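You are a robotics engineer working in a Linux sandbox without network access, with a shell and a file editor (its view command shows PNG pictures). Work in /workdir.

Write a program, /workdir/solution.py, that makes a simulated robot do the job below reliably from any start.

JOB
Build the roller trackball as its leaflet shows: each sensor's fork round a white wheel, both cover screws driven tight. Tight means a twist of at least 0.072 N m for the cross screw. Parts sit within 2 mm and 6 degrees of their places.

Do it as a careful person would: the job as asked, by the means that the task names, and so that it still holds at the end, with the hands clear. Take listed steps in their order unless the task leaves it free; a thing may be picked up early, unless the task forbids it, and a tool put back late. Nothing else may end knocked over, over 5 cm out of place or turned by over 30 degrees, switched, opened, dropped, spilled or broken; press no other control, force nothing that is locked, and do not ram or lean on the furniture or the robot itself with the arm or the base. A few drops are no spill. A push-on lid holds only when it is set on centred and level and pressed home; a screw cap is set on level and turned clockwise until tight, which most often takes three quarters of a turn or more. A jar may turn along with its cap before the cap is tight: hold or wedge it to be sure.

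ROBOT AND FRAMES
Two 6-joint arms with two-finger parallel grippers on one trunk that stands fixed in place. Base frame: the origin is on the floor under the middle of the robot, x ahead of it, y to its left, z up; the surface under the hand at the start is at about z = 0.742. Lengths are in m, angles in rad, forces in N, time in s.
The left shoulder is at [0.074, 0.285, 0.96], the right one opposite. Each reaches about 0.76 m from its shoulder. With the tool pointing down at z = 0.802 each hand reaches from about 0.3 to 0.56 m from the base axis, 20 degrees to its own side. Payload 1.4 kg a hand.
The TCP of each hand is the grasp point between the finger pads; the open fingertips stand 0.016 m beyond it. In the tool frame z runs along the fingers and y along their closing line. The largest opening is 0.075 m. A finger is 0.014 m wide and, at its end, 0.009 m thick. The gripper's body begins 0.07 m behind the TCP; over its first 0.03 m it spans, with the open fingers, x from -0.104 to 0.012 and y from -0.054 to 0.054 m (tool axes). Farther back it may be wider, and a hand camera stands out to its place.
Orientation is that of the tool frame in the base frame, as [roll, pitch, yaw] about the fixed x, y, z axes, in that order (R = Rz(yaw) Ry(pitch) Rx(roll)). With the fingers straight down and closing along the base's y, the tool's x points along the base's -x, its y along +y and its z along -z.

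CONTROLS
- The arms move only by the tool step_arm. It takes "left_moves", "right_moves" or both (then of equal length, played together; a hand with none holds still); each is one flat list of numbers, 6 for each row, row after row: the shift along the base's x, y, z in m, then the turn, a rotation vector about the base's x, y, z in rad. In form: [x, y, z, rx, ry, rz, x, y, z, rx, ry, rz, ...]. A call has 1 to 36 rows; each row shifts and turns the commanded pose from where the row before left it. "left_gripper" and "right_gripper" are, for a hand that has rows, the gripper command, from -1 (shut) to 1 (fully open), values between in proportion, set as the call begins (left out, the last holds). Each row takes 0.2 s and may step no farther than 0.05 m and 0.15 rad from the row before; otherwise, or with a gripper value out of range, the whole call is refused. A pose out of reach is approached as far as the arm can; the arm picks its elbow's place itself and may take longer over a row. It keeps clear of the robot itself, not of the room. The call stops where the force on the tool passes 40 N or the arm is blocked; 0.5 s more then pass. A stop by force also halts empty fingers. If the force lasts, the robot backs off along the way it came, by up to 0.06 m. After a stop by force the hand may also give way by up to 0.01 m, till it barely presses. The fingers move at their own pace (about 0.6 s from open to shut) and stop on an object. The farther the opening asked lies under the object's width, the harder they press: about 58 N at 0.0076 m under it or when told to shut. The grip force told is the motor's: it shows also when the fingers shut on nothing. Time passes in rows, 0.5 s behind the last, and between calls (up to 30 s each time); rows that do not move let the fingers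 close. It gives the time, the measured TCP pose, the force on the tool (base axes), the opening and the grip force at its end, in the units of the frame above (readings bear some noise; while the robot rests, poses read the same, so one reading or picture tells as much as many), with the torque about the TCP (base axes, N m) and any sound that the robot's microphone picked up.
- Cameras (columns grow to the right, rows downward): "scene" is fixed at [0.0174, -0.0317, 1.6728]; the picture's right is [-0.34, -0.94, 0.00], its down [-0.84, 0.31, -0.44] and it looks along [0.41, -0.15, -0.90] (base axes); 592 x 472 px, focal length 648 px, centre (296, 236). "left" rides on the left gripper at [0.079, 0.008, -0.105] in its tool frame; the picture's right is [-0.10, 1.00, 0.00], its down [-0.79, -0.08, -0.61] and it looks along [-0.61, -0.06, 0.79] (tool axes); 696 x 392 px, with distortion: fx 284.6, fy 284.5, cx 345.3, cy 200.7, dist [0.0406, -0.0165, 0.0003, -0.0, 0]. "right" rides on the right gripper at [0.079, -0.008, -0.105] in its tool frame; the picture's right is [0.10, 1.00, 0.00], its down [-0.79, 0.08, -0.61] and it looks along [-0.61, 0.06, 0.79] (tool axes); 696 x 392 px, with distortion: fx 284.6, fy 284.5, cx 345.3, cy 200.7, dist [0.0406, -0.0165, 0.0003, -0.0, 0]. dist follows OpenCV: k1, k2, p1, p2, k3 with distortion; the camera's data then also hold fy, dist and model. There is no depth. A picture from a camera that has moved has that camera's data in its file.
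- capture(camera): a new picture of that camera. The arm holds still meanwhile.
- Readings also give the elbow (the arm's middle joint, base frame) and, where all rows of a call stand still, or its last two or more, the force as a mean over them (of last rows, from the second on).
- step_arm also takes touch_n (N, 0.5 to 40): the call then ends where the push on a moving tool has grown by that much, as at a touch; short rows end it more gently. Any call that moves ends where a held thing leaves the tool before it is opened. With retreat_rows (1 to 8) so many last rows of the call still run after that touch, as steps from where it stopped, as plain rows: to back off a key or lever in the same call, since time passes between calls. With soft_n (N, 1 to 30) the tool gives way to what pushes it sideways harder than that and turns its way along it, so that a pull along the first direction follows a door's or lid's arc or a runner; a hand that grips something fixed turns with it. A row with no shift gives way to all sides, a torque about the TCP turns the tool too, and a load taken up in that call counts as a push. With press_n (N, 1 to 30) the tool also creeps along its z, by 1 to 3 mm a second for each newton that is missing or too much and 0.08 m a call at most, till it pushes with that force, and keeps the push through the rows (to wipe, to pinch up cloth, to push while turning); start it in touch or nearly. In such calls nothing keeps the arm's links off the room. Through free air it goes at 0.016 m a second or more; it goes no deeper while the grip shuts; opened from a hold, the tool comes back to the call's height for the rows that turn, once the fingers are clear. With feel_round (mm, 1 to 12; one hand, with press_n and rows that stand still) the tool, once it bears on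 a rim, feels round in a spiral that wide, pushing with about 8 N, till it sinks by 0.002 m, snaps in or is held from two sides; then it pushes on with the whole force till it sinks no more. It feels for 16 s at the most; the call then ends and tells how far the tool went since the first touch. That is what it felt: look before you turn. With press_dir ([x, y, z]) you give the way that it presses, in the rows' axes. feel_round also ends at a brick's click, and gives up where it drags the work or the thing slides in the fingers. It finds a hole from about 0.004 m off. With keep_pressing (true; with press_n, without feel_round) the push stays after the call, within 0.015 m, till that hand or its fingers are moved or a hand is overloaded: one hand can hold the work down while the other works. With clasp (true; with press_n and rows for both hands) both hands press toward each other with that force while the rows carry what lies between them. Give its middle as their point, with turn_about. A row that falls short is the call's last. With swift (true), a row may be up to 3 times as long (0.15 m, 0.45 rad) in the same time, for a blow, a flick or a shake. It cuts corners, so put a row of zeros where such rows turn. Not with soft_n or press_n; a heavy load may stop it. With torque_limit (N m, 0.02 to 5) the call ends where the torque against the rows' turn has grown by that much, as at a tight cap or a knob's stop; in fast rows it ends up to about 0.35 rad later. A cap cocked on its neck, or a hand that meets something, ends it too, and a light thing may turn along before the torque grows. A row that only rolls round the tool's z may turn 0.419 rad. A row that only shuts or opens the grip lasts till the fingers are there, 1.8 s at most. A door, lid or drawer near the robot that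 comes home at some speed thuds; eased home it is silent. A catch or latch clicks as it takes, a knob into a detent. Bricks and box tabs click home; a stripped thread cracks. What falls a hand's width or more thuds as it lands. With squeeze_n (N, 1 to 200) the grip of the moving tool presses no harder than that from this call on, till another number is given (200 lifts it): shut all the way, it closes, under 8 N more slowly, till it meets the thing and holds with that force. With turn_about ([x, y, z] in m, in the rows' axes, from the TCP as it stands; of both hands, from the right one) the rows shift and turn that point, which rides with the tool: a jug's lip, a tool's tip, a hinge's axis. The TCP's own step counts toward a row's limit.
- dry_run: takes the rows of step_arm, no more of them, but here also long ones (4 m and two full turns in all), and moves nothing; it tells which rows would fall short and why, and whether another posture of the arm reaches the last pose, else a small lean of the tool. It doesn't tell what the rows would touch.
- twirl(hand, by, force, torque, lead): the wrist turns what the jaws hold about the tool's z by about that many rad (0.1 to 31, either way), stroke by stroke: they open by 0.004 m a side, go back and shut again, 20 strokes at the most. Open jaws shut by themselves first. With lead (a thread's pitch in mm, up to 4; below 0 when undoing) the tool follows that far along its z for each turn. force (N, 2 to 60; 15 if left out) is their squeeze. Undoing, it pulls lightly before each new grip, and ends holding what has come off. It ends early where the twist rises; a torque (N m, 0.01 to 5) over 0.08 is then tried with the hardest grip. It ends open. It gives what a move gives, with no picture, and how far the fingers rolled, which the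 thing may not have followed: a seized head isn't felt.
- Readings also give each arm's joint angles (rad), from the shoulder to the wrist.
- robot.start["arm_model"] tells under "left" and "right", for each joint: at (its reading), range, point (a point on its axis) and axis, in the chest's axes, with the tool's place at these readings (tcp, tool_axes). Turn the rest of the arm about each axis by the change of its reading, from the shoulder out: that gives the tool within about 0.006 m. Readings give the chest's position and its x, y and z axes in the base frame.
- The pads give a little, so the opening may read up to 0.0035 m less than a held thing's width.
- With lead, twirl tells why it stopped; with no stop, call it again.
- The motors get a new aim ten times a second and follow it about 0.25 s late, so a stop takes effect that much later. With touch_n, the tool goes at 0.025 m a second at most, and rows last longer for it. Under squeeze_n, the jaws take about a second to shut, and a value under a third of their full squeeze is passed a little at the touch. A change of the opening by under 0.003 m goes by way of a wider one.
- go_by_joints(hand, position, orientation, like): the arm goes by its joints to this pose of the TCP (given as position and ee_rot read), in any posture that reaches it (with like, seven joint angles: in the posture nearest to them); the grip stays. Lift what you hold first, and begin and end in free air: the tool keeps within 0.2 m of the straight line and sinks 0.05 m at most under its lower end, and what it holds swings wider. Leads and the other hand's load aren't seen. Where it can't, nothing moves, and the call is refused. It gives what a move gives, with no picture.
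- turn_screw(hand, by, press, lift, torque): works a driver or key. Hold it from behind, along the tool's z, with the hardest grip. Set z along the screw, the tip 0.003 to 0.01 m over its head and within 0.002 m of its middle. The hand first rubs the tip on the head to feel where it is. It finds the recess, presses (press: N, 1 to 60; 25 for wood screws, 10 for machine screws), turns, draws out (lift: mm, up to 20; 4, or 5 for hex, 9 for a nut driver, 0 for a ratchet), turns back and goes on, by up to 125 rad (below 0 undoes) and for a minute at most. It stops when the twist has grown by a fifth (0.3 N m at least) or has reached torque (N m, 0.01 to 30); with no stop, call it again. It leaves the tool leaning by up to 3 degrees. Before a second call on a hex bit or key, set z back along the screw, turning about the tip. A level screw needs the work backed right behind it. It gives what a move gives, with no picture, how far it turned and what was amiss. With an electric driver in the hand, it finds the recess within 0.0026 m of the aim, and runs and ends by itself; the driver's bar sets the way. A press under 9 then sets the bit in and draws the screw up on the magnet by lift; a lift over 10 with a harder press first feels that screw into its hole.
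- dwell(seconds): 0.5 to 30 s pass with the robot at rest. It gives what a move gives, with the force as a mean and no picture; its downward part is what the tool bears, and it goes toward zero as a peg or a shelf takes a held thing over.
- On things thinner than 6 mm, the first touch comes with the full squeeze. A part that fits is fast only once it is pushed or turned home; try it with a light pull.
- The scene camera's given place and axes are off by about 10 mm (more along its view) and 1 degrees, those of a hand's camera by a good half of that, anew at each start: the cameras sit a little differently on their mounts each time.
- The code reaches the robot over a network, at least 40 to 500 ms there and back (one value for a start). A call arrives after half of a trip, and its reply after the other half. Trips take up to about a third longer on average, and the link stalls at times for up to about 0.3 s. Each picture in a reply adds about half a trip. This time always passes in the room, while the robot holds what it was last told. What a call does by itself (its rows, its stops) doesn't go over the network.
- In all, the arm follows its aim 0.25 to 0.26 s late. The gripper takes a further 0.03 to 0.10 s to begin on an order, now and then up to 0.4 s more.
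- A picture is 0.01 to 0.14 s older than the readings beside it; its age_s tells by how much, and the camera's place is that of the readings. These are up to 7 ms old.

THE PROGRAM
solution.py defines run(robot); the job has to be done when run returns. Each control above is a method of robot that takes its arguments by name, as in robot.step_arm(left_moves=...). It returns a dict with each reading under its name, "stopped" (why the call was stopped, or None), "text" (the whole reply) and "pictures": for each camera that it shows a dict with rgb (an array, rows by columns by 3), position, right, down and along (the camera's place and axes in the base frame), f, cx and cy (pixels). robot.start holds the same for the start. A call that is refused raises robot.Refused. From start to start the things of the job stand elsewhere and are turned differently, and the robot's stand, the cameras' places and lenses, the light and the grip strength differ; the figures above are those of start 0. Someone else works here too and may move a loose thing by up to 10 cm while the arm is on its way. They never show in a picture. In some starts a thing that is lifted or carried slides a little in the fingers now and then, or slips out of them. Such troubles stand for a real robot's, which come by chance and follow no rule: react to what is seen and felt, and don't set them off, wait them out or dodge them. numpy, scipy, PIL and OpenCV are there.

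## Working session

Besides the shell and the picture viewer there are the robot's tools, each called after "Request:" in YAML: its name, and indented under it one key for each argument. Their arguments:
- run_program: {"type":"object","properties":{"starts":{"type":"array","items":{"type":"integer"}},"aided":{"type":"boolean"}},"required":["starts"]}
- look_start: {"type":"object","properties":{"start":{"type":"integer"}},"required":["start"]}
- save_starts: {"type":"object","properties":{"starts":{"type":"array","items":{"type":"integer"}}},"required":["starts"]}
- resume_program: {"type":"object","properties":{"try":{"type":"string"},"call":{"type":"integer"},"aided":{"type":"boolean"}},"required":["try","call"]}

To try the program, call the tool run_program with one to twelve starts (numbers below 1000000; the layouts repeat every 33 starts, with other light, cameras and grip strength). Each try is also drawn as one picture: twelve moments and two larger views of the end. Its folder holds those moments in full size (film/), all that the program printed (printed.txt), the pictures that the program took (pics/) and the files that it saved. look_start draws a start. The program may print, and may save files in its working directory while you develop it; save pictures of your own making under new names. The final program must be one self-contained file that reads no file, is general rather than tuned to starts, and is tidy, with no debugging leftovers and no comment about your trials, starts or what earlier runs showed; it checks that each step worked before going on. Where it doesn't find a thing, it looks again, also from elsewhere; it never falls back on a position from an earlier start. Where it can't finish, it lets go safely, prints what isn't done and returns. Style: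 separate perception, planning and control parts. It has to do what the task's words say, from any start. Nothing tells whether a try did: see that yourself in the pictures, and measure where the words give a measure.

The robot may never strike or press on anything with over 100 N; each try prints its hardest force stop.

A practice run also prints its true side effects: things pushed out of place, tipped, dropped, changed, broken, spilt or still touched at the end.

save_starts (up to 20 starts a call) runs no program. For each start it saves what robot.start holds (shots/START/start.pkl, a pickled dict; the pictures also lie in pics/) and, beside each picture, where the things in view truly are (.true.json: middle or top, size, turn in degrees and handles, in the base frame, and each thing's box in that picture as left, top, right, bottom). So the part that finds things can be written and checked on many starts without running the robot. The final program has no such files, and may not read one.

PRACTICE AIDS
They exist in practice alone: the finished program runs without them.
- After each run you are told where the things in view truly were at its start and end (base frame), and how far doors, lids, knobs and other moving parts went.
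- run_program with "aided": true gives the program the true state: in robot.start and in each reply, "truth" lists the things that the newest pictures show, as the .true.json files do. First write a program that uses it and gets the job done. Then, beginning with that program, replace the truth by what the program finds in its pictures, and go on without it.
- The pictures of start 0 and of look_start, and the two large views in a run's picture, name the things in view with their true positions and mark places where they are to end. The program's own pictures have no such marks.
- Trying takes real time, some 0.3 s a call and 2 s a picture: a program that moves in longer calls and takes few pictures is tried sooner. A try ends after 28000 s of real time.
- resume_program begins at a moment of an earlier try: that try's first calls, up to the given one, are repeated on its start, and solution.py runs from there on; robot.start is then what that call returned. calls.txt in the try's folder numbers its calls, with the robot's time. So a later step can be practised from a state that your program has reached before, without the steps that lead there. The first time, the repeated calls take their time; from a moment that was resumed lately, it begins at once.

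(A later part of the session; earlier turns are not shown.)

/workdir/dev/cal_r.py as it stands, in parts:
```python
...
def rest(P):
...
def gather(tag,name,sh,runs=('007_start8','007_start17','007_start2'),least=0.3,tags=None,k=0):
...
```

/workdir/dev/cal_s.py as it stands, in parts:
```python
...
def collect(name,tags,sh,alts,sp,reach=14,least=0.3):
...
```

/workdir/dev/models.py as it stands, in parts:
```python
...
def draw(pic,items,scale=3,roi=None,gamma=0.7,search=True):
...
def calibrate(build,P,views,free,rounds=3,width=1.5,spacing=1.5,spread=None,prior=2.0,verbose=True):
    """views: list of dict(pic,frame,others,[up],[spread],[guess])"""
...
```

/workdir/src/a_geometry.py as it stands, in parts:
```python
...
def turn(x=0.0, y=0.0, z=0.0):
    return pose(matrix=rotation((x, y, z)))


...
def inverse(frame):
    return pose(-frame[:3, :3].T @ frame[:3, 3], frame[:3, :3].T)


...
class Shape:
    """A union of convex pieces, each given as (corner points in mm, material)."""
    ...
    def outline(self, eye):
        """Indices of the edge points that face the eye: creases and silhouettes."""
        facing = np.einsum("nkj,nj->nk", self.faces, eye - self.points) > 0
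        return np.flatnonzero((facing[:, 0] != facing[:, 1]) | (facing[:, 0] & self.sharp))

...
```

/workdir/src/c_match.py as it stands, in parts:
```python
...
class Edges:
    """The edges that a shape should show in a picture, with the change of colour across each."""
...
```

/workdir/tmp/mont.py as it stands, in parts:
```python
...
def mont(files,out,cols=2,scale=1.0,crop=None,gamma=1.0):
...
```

View /workdir/runs/011_start3/film.png

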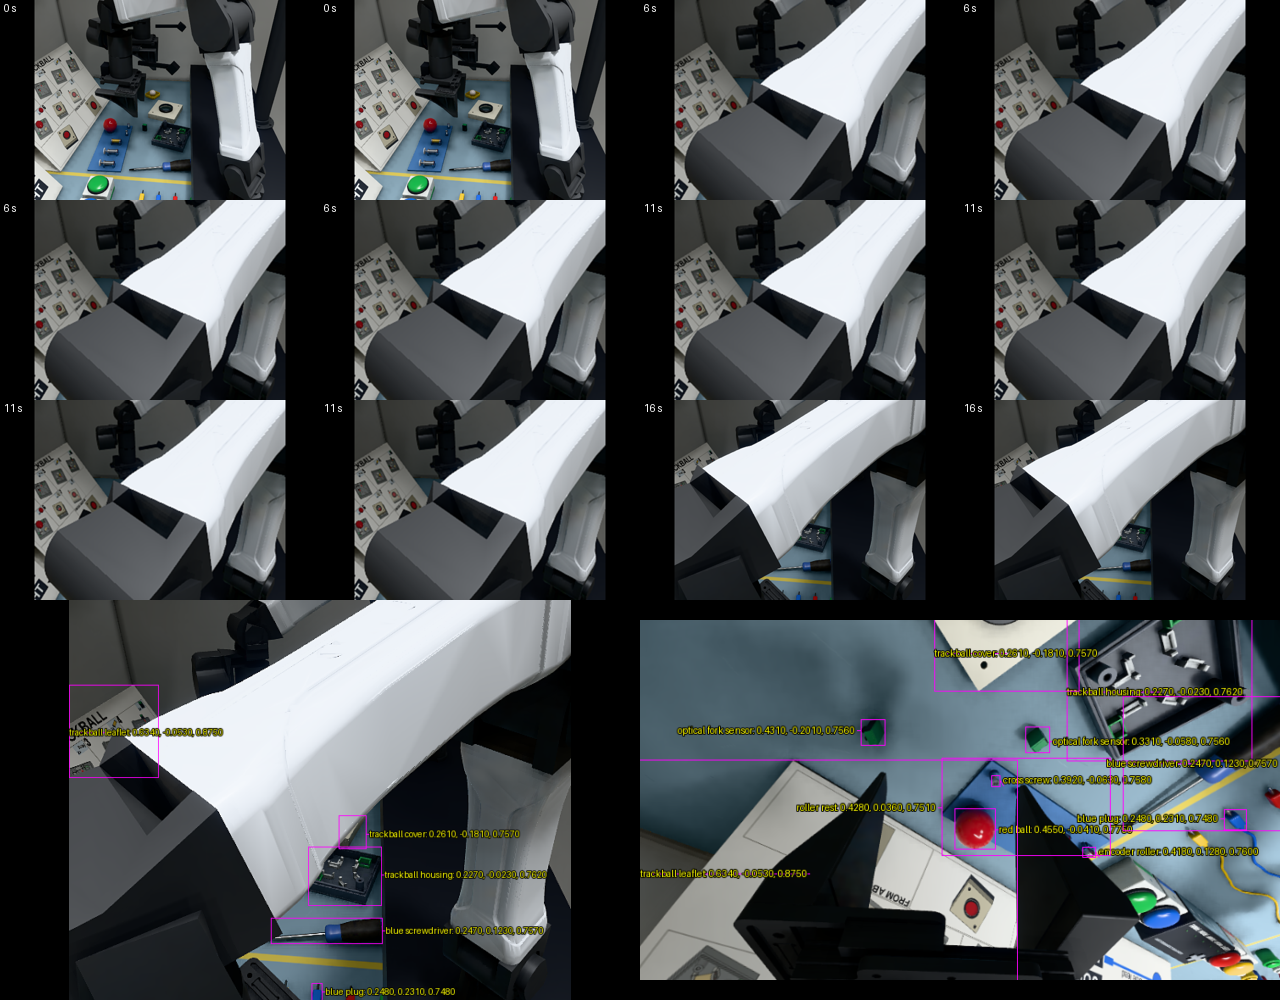

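```bash
cd /workdir
cat > tmp/v2.py <<'E'
import sys;sys.path.insert(0,'/workdir/dev')
from cal_s import *
def sensor2(P):
    w=P['w'];o=[box((-w,w),(P['y0'],P['y1']),(0,P['h']),'black'),box((-w,w),(P['y1'],P['y2']),(0,P['h2']),'green'),box((-P['cw'],P['cw']),(P['cy'],P['y1']),(P['h'],P['top']),'green')]
    return o+[box((s*P['f0'],s*P['f1']),(P['fy'],P['y0']),(P['fz0'],P['fz1']),'black') for s in(1,-1)]
P=dict(w=8,y0=-3.2,y1=4.5,y2=6.5,h=27,h2=27,cw=7,cy=-3,f0=2.45,f1=6.25,fy=-9.6,fz0=8.2,fz1=16.8,top=27.7)
import io,contextlib
with contextlib.redirect_stdout(io.StringIO()): views=collect('optical fork sensor',('sensor',),Shape(sensor2(P),1),[turn(z=k*90*DEG) for k in (0,)],[.004,.004,.002,.01,.01,.03],20,0.45)
print(len(views))
for k in range(2):
    P=calibrate(sensor2,P,views,[k for k in P if k not in('y1','w')],rounds=4,width=1.5,spacing=1)
    for v in views: v['frame']=v['fit'].frame
sh=Shape(sensor2(P),1)
ims=[draw(v['pic'],[(sh,v['fit'].frame,v['up'])]+v['others'],4) for v in views[:12]]
H=max(i.shape[0] for i in ims);W=max(i.shape[1] for i in ims)
mont([cv2.copyMakeBorder(i,0,H-i.shape[0],0,W-i.shape[1],0) for i in ims],f'/workdir/tmp/a.png',6)
PR=pickle.load(open('/workdir/tmp/calr.pkl','rb'))
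with contextlib.redirect_stdout(io.StringIO()): V=gather(('rest',),'roller rest',Shape(rest(PR)))
for v in V[:3]:
    sh=Shape(rest(PR));F=v['frame'];e=Edges(v['pic'],sh,F,v['others'],F[:3,2]);o=sh.outline(inverse(F)[:3,3])
    sel=lambda p:((np.abs(p[:,0]+.041)<.0065)&(np.abs(p[:,1]+.012)<.008)&(p[:,2]>.012)).sum()
    print(sel(sh.points[o]),sel(e.points),sel(Edges(v['pic'],sh,F,[],F[:3,2]).points))
E
OMP_NUM_THREADS=1 python tmp/v2.py | cut -c1-350
```

```text
17
share 0.678 maxstep 0.14
share 0.716 maxstep 0.14
share 0.744 maxstep 0.12
share 0.741 maxstep 0.1
y0=-3.10~0.06, y2=6.52~0.05, h=27.13~0.12, h2=27.28~0.13, cw=7.07~0.05, cy=-3.03~0.06, f0=2.42~0.13, f1=6.20~0.07, fy=-9.45~0.07, fz0=7.96~0.14, fz1=16.53~0.13, top=27.20~0.12
share 0.74 maxstep 0.08
share 0.741 maxstep 0.04
share 0.742 maxstep 0.03
share 0.742 maxstep 0.03
y0=-3.05~0.06, y2=6.54~0.05, h=27.06~0.11, h2=27.40~0.13, cw=7.01~0.05, cy=-3.00~0.06, f0=2.38~0.13, f1=6.17~0.07, fy=-9.43~0.07, fz0=7.94~0.14, fz1=16.50~0.13, top=27.07~0.12
20 20 20
20 20 20
20 20 20
```

View /workdir/tmp/a.png

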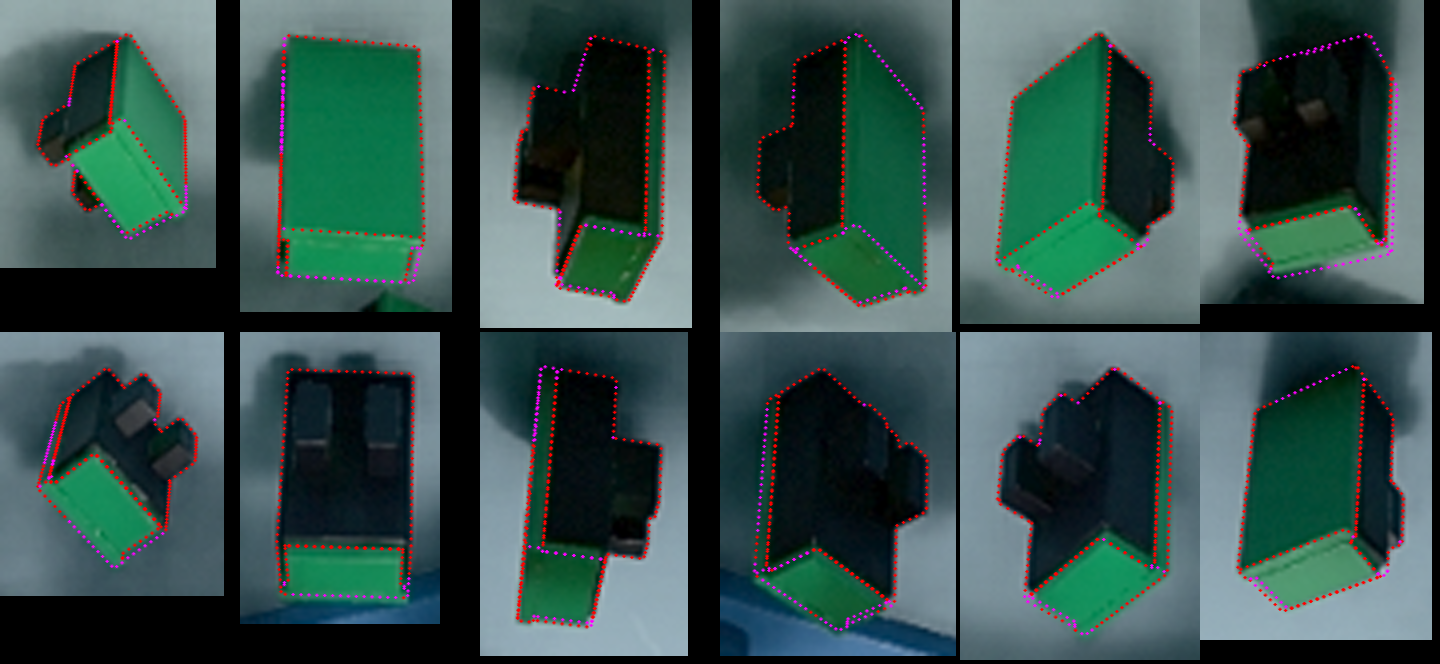

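```bash
cd /workdir && ls -la . src dev tmp | head -120
```

```text
.:
total 44
drwxr-xr-x  9 agent agent 4096 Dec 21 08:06 .
drwxr-xr-x 22 root  root  4096 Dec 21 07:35 ..
drwxr-xr-x  3 agent agent 4096 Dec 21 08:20 dev
drwxr-xr-x  2 agent agent 4096 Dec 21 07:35 pics
drwxr-xr-x 23 agent agent 4096 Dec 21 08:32 runs
drwxr-xr-x 35 agent agent 4096 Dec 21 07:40 shots
-rw-r--r--  1 agent agent  797 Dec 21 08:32 solution.py
drwxr-xr-x  2 agent agent 4096 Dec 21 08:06 src
drwxr-xr-x  3 agent agent 4096 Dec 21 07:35 start0
drwxr-xr-x  2 agent agent 4096 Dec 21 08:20 tmp

dev:
total 60
drwxr-xr-x 3 agent agent 4096 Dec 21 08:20 .
drwxr-xr-x 9 agent agent 4096 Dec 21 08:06 ..
drwxr-xr-x 2 agent agent 4096 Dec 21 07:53 __pycache__
-rw-r--r-- 1 agent agent 5057 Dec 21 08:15 cal_f.py
-rw-r--r-- 1 agent agent 1312 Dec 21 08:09 cal_h.py
-rw-r--r-- 1 agent agent 3386 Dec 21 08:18 cal_r.py
-rw-r--r-- 1 agent agent 4293 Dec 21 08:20 cal_s.py
-rw-r--r-- 1 agent agent  942 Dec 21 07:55 data.py
-rw-r--r-- 1 agent agent 3991 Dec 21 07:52 ex.py
-rw-r--r-- 1 agent agent 1877 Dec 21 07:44 kin.py
-rw-r--r-- 1 agent agent 1566 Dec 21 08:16 kinerr.py
-rw-r--r-- 1 agent agent 4977 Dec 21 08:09 models.py

src:
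total 28
drwxr-xr-x 2 agent agent 4096 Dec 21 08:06 .
drwxr-xr-x 9 agent agent 4096 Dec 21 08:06 ..
-rw-r--r-- 1 agent agent 7130 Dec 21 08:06 a_geometry.py
-rw-r--r-- 1 agent agent 9535 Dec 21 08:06 c_match.py

tmp:
total 45508
drwxr-xr-x 2 agent agent     4096 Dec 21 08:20 .
drwxr-xr-x 9 agent agent     4096 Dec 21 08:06 ..
-rw-r--r-- 1 agent agent   917969 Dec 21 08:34 a.png
-rw-r--r-- 1 agent agent  2314527 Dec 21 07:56 b.png
-rw-r--r-- 1 agent agent  1511529 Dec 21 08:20 c.png
-rw-r--r-- 1 agent agent      935 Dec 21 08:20 c.txt
-rw-r--r-- 1 agent agent      100 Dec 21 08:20 calc.pkl
-rw-r--r-- 1 agent agent      365 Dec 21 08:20 cald.pkl
-rw-r--r-- 1 agent agent    11564 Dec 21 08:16 calf.pkl
-rw-r--r-- 1 agent agent     6759 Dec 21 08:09 calh.pkl
-rw-r--r-- 1 agent agent 23953140 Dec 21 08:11 calh2.pkl
-rw-r--r-- 1 agent agent      488 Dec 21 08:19 calr.pkl
-rw-r--r-- 1 agent agent      198 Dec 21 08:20 cals.pkl
-rw-r--r-- 1 agent agent  1720820 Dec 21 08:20 d.png
-rw-r--r-- 1 agent agent     1496 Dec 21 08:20 d.txt
-rw-r--r-- 1 agent agent  3825259 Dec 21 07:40 m0.png
-rw-r--r-- 1 agent agent  3780647 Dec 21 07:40 m18.png
-rw-r--r-- 1 agent agent  3807813 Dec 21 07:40 m27.png
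-rw-r--r-- 1 agent agent  3738471 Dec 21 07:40 m9.png
-rw-r--r-- 1 agent agent     1178 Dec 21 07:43 mont.py
-rw-r--r-- 1 agent agent   935848 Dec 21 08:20 s.png
-rw-r--r-- 1 agent agent      791 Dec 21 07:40 tab.py
-rw-r--r-- 1 agent agent      766 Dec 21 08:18 v1.py
-rw-r--r-- 1 agent agent     1589 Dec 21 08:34 v2.py
```

```bash
cd /workdir && cat src/a_geometry.py && cat src/c_match.py
```

```text
"""Builds the roller trackball.

The file has four parts: geometry (frames and the shapes of the things), perception
(fitting those shapes to the hand cameras' pictures), planning (grasps, reach, clearance)
and control (moving the soft arms, and the steps of the job).
Poses are 4 x 4 matrices in metres; shapes are written down in millimetres.
"""
import itertools

import cv2
import numpy as np
from scipy.optimize import least_squares
from scipy.spatial import ConvexHull
from scipy.spatial.transform import Rotation

MM = 1e-3
DEG = np.pi / 180
TABLE = 0.742
HANDS = ("left", "right")
UP = np.array([0.0, 0.0, 1.0])


# ======================================================================================
# Geometry
# ======================================================================================

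def skew(v):
    return np.array([[0, -v[2], v[1]], [v[2], 0, -v[0]], [-v[1], v[0], 0]])


def rotation(vector):
    angle = np.linalg.norm(vector)
    if angle < 1e-12:
        return np.eye(3)
    k = skew(np.asarray(vector) / angle)
    return np.eye(3) + np.sin(angle) * k + (1 - np.cos(angle)) * k @ k


def turn_of(matrix):
    """The rotation vector of a rotation matrix (or of a pose)."""
    return Rotation.from_matrix(matrix[:3, :3]).as_rotvec()


def pose(position=(0, 0, 0), matrix=np.eye(3)):
    result = np.eye(4)
    result[:3, :3] = matrix
    result[:3, 3] = position
    return result


def shift(x=0.0, y=0.0, z=0.0):
    return pose((x, y, z))


def turn(x=0.0, y=0.0, z=0.0):
    return pose(matrix=rotation((x, y, z)))


def flat(x, y, yaw, z=TABLE):
    return pose((x, y, z), rotation((0, 0, yaw)))


def inverse(frame):
    return pose(-frame[:3, :3].T @ frame[:3, 3], frame[:3, :3].T)


def apply(frame, points):
    return np.asarray(points) @ frame[:3, :3].T + frame[:3, 3]


def nudge(step):
    """The pose of a six-vector: shift, then rotation vector."""
    return pose(step[:3], rotation(step[3:6]))


def step_of(frame):
    return np.r_[frame[:3, 3], turn_of(frame)]


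def gap_between(start, end):
    """Shift and turn, in the base's axes, that take one pose to another."""
    return np.r_[end[:3, 3] - start[:3, 3], turn_of(end[:3, :3] @ start[:3, :3].T)]


def moved_by(frame, step):
    return pose(frame[:3, 3] + step[:3], rotation(step[3:6]) @ frame[:3, :3])


def blend(start, end, share):
    return moved_by(start, gap_between(start, end) * share)


def yaw_of(frame):
    return np.arctan2(frame[1, 0], frame[0, 0])


def wrap(angle, period=2 * np.pi):
    return (angle + period / 2) % period - period / 2


def unit(vector):
    return vector / np.linalg.norm(vector, axis=-1, keepdims=True)


class Shape:
    """A union of convex pieces, each given as (corner points in mm, material)."""

    def __init__(self, pieces, spacing=1.5):
        self.materials = [material for _, material in pieces]
        self.corners = np.vstack([points for points, _ in pieces]) * MM
        self.planes, self.middles, self.radii = [], [], []
        ends, shares, faces = [], [], []
        first = 0
        for points, _ in pieces:
            points = np.asarray(points, float) * MM
            hull = ConvexHull(points)
            self.planes.append(np.unique(hull.equations.round(7), axis=0))
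            self.middles.append((points.min(0) + points.max(0)) / 2)
            self.radii.append(np.linalg.norm(points - self.middles[-1], axis=1).max())
            for face, neighbours in enumerate(hull.neighbors):
                for corner, other in enumerate(neighbours):
                    normals = hull.equations[[face, other], :3]
                    if other < face or normals[0] @ normals[1] > 0.99999:
                        continue
                    a, b = np.delete(hull.simplices[face], corner)
                    count = max(1, int(np.linalg.norm(points[a] - points[b]) / MM / spacing + 0.37))
                    ends += [(first + a, first + b)] * count
                    shares += list((np.arange(count) + 0.5) / count)
                    faces += [normals] * count
            first += len(points)
        self.middles, self.radii = np.array(self.middles), np.array(self.radii)
        self.ends, self.shares, self.faces = np.array(ends), np.array(shares)[:, None], np.array(faces)
        a, b = self.corners[self.ends[:, 0]], self.corners[self.ends[:, 1]]
        self.points, self.tangents = a + (b - a) * self.shares, unit(b - a)
        self.sharp = (self.faces[:, 0] * self.faces[:, 1]).sum(1) < 0.85

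    def outline(self, eye):
        """Indices of the edge points that face the eye: creases and silhouettes."""
        facing = np.einsum("nkj,nj->nk", self.faces, eye - self.points) > 0
        return np.flatnonzero((facing[:, 0] != facing[:, 1]) | (facing[:, 0] & self.sharp))

    def cast(self, eye, rays):
        """For unit rays from the eye: distance, piece and normal of the first hit."""
        depth = np.full(len(rays), np.inf)
        piece = np.full(len(rays), -1)
        normal = np.zeros((len(rays), 3))
        offsets = self.middles - eye
        near = (offsets ** 2).sum(1)[:, None] - (offsets @ rays.T) ** 2 < self.radii[:, None] ** 2
        for index in np.flatnonzero(near.any(1)):
            chosen, planes = np.flatnonzero(near[index]), self.planes[index]
            slope = rays[chosen] @ planes[:, :3].T + 1e-12
            reach = -(planes[:, :3] @ eye + planes[:, 3]) / slope
            entries = np.where(slope < 0, reach, -np.inf)
            face = entries.argmax(1)
            entry = entries[np.arange(len(chosen)), face]
            hit = (entry < np.where(slope > 0, reach, np.inf).min(1)) & (entry > 0) & (entry < depth[chosen])
            chosen = chosen[hit]
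            depth[chosen], piece[chosen], normal[chosen] = entry[hit], index, planes[face[hit], :3]
        return depth, piece, normal


def box(xs, ys, zs, material):
    return np.array(list(itertools.product(xs, ys, zs)), float), material


def rod(stations, material, axis=2, at=(0, 0), sides=20):
    """A turned piece along one axis, from (place on the axis, radius) stations."""
    angles = np.arange(sides) * 2 * np.pi / sides
    grow = 2 / (1 + np.cos(np.pi / sides))
    points = np.array([(at[0] + grow * radius * np.cos(a), at[1] + grow * radius * np.sin(a), place)
                       for place, radius in stations for a in angles])
    return np.roll(points, (axis + 1) % 3, axis=1), material


def wall(inner, outer, span, foot, top, bevel, material):
    """A wall across x whose top is bevelled (by width and depth) toward its inner face."""
    way = np.sign(outer - inner)
    profile = [(inner, foot), (outer, foot), (outer, top), (inner + way * bevel[0], top), (inner, top - bevel[1])]
    return np.array([(x, y, z) for x, z in profile for y in span], float), material


def placed(pieces, x=0.0, y=0.0, z=0.0, yaw=0.0):
    frame = flat(x, y, yaw * DEG, z)
    return [(apply(frame, points), material) for points, material in pieces]


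def mirrored(pieces):
    """The pieces reflected in the housing's diagonal."""
    return [(points[:, [1, 0, 2]] * [-1, -1, 1], material) for points, material in pieces]


# ======================================================================================
# Perception
# ======================================================================================

class Picture:
    """A hand camera's picture, with its colours scaled so that the table has its usual tint."""

    def __init__(self, data, gain=np.ones(3)):
        self.rgb = data["rgb"].astype(np.float32) / 255 * np.float32(gain)
        self.focal = np.array([data["f"], data.get("fy", data["f"])])
        self.centre = np.array([data["cx"], data["cy"]])
        self.distortion = np.array(data.get("dist", np.zeros(5)), float)
        self.height, self.width = self.rgb.shape[:2]
        self.softened = {}

    def project(self, points):
        """Pixels of points that are given in the camera's frame."""
        x, y = (points[..., :2] / np.maximum(points[..., 2:], 1e-3)).T
        k1, k2, p1, p2, k3 = self.distortion
        r2 = np.minimum(x * x + y * y, 3.0)
        scale = 1 + r2 * (k1 + r2 * (k2 + r2 * k3))
        bent = np.array([x * scale + 2 * p1 * x * y + p2 * (r2 + 2 * x * x),
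                         y * scale + 2 * p2 * x * y + p1 * (r2 + 2 * y * y)])
        return bent.T * self.focal + self.centre

    def rays(self, pixels):
        """Unit rays, in the camera's frame, through pixels."""
        pixels = np.asarray(pixels, float).reshape(-1, 2)
        rays = np.c_[(pixels - self.centre) / self.focal, np.ones(len(pixels))]
        for _ in range(4):
            rays[:, :2] += (pixels - self.project(rays)) / self.focal
        return unit(rays)

    def holds(self, pixels, margin=3):
        return ((pixels > margin) & (pixels < [self.width - 1 - margin, self.height - 1 - margin])).all(-1)

    def sample(self, pixels, blur=0.0):
        """Colours at a two-dimensional array of pixels."""
        if blur not in self.softened:
            self.softened[blur] = cv2.GaussianBlur(self.rgb, (0, 0), blur) if blur else self.rgb
        return cv2.remap(self.softened[blur], pixels.astype(np.float32), None, cv2.INTER_LINEAR,
                         borderMode=cv2.BORDER_REPLICATE)


def cast_into(bodies, rays, up):
    """Depth and expected colour along camera rays; bodies are (shape, pose in the camera's frame)."""
    depth = np.full(len(rays), np.inf)
    colour = np.tile(COLOURS["table"], (len(rays), 1))
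    for shape, frame in bodies:
        reach, piece, normal = shape.cast(inverse(frame)[:3, 3], rays @ frame[:3, :3])
        hit = reach < depth
        light = 0.55 + 0.45 * np.clip(normal[hit] @ (up @ frame[:3, :3]), 0, 1)
        depth[hit] = reach[hit]
        colour[hit] = np.array([COLOURS[name] for name in shape.materials])[piece[hit]] * light[:, None]
    return depth, colour


class Edges:
    """The edges that a shape should show in a picture, with the change of colour across each."""

    def __init__(self, picture, shape, frame, others, up):
        self.picture = picture
        index = shape.outline(inverse(frame)[:3, 3])
        points = apply(frame, shape.points[index])
        tangents = shape.tangents[index] @ frame[:3, :3].T
        sideways = np.cross(tangents, unit(points))
        keep = (points[:, 2] > 0.02) & picture.holds(picture.project(points)) & (np.linalg.norm(sideways, axis=1) > 0.2)
        index, points, tangents, sideways = index[keep], points[keep], tangents[keep], unit(sideways[keep])
        rays, count = unit(points), len(points)
        aside = sideways * 0.7 / picture.focal[0]
        depth, colour = cast_into([(shape, frame)] + list(others),
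                                  unit(np.vstack([rays, rays - aside, rays + aside])), up)
        before, after = colour[count:2 * count], colour[2 * count:]
        change = (after - before) / (0.25 + (after + before).mean(1, keepdims=True) / 2)
        change = change + 1.0 * (change - change.mean(1, keepdims=True))
        shiny = np.isnan(change[:, 0])
        depth = depth.reshape(3, count) - np.linalg.norm(points, axis=1)
        stepped = np.abs(np.minimum(depth[1], 1) - np.minimum(depth[2], 1)) > 1.5 * MM
        plain = np.isnan(before[:, 0]) != np.isnan(after[:, 0])
        keep = (depth[0] > -0.15 * MM) & np.where(shiny, stepped | plain, np.linalg.norm(change, axis=1) > 0.42)
        self.index, self.shiny = index[keep], shiny[keep]
        self.change = unit(np.where(shiny[:, None], 1.0, change)[keep])
        self.points = shape.points[self.index]
        self.pixels = picture.project(points[keep])
        along = unit(picture.project(points[keep] + 1e-4 * tangents[keep]) - self.pixels)
        self.normals = np.c_[-along[:, 1], along[:, 0]]
        flip = ((picture.project(points[keep] + 1e-4 * sideways[keep]) - self.pixels) * self.normals).sum(1) < 0
        self.normals[flip] *= -1

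    def response(self, reach, blur):
        """How well the picture shows each edge, at offsets along its normal."""
        offsets = np.arange(-reach - 1, reach + 1.01, 0.5)
        line = self.pixels[:, None] + offsets[None, :, None] * self.normals[:, None]
        along = self.normals[:, None, ::-1] * [1, -1]
        profile = sum(self.picture.sample(line + k * along, blur) for k in (-0.9, 0, 0.9)) / 3
        slope = (profile[:, 2:] - profile[:, :-2]) * (1 + blur) / (0.25 + profile.mean((1, 2)))[:, None, None]
        response = np.einsum("nkc,nc->nk", slope, self.change)
        response[self.shiny] = np.linalg.norm(slope[self.shiny], axis=2)
        return offsets[1:-1], response

    def search(self, reach, blur):
        """Finds each edge's nearest strong match: sets its offset (pixels) and its weight."""
        offsets, response = self.response(reach, blur)
        left, middle, right = response[:, :-2], response[:, 1:-1], response[:, 2:]
        merit = np.where((middle >= left) & (middle > right), np.clip(middle, 0, 0.6), 0)
        best = (merit * np.exp(-0.5 * (offsets[1:-1] / (0.7 * reach)) ** 2)).argmax(1)
        rows = np.arange(len(best))
        left, middle, right = left[rows, best], middle[rows, best], right[rows, best]
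        self.offsets = offsets[1:-1][best] + np.clip(0.25 * (right - left) / np.maximum(2 * middle - left - right, 1e-6), -0.5, 0.5)
        self.weights = np.clip((merit[rows, best] - 0.04) / 0.16, 0, 1)
        self.targets = self.pixels + self.offsets[:, None] * self.normals

    def best_shift(self, reach):
        """The shift of the whole outline, in pixels, at which the picture agrees with it most."""
        offsets, response = self.response(int(1.42 * reach) + 1, 1.0)
        response = np.clip(response, -0.1, 0.3)
        grid = np.array(list(itertools.product(np.arange(-reach, reach + 0.1), repeat=2)))
        column = np.rint((self.normals @ grid.T - offsets[0]) * 2).astype(int)
        merit = np.take_along_axis(response, column, 1).sum(0)
        return grid[(merit * (1 - 0.1 * (grid ** 2).sum(1) / reach ** 2)).argmax()]

    def misfit(self, frame):
        """Residuals (pixels) at a pose, and their derivatives by a step in the shape's own frame."""
        points = apply(frame, self.points)
        residuals = ((self.picture.project(points) - self.targets) * self.normals).sum(1)
        scaled = self.normals * self.picture.focal / points[:, 2:]
        gradient = np.c_[scaled, -(scaled * points[:, :2]).sum(1) / points[:, 2]] @ frame[:3, :3]
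        return residuals, np.c_[gradient, np.cross(self.points, gradient)]


class Fit:
    """A shape's pose in a camera's frame, how sure it is, and what share of its edges was found."""

    def __init__(self, frame, information=np.zeros((6, 6)), share=0.0, count=0):
        self.frame, self.information, self.share, self.count = frame, information, share, count


def fit_shape(picture, shape, guess, spread, others=(), up=None, reach=6):
    """Refines a guessed pose; spread is its uncertainty (six values or a covariance, own frame)."""
    up = guess[:3, 2] if up is None else up
    prior = np.linalg.inv(np.diag(np.square(spread)) if np.ndim(spread) == 1 else spread)
    frame, swell = guess, 0.0
    for stage, (width, blur) in enumerate([(4, 1.0), (2.5, 0.6), (1.5, 0.0), (1.5, 0.0)]):
        edges = Edges(picture, shape, frame, others, up)
        if len(edges.index) < 8:
            return Fit(guess)
        start = np.zeros(len(edges.index))
        if stage == 0 and reach > 2:
            slide = edges.best_shift(reach)
            edges.pixels, start = edges.pixels + slide, edges.normals @ slide
        edges.search(width, blur)
        polarity = np.where(edges.shiny, 0, edges.change.sum(1) / np.sqrt(3))
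        noise = 0.25 * np.sqrt(1 + len(edges.index) / 25) * (1 + blur)
        for iteration in range(5):
            residuals, slopes = edges.misfit(frame)
            residuals = residuals + swell * polarity
            judged = residuals + start if iteration == 0 else residuals
            weights = edges.weights / (1 + (judged / (0.3 * width)) ** 2) ** 2 / noise ** 2
            slopes = np.c_[slopes, polarity]
            normal = slopes.T @ (slopes * weights[:, None])
            pull = slopes.T @ (residuals * weights) + np.r_[prior @ step_of(inverse(guess) @ frame), swell * 25]
            normal[6, 6] += 25
            information = normal[:6, :6] - np.outer(normal[6, :6], normal[6, :6]) / normal[6, 6]
            normal[:6, :6] += prior
            step = -np.linalg.solve(normal, pull)
            frame, swell = frame @ nudge(step), swell + step[6]
    found = edges.weights * (np.abs(residuals) < 0.8)
    return Fit(frame, information, found.mean(), found.sum())
```

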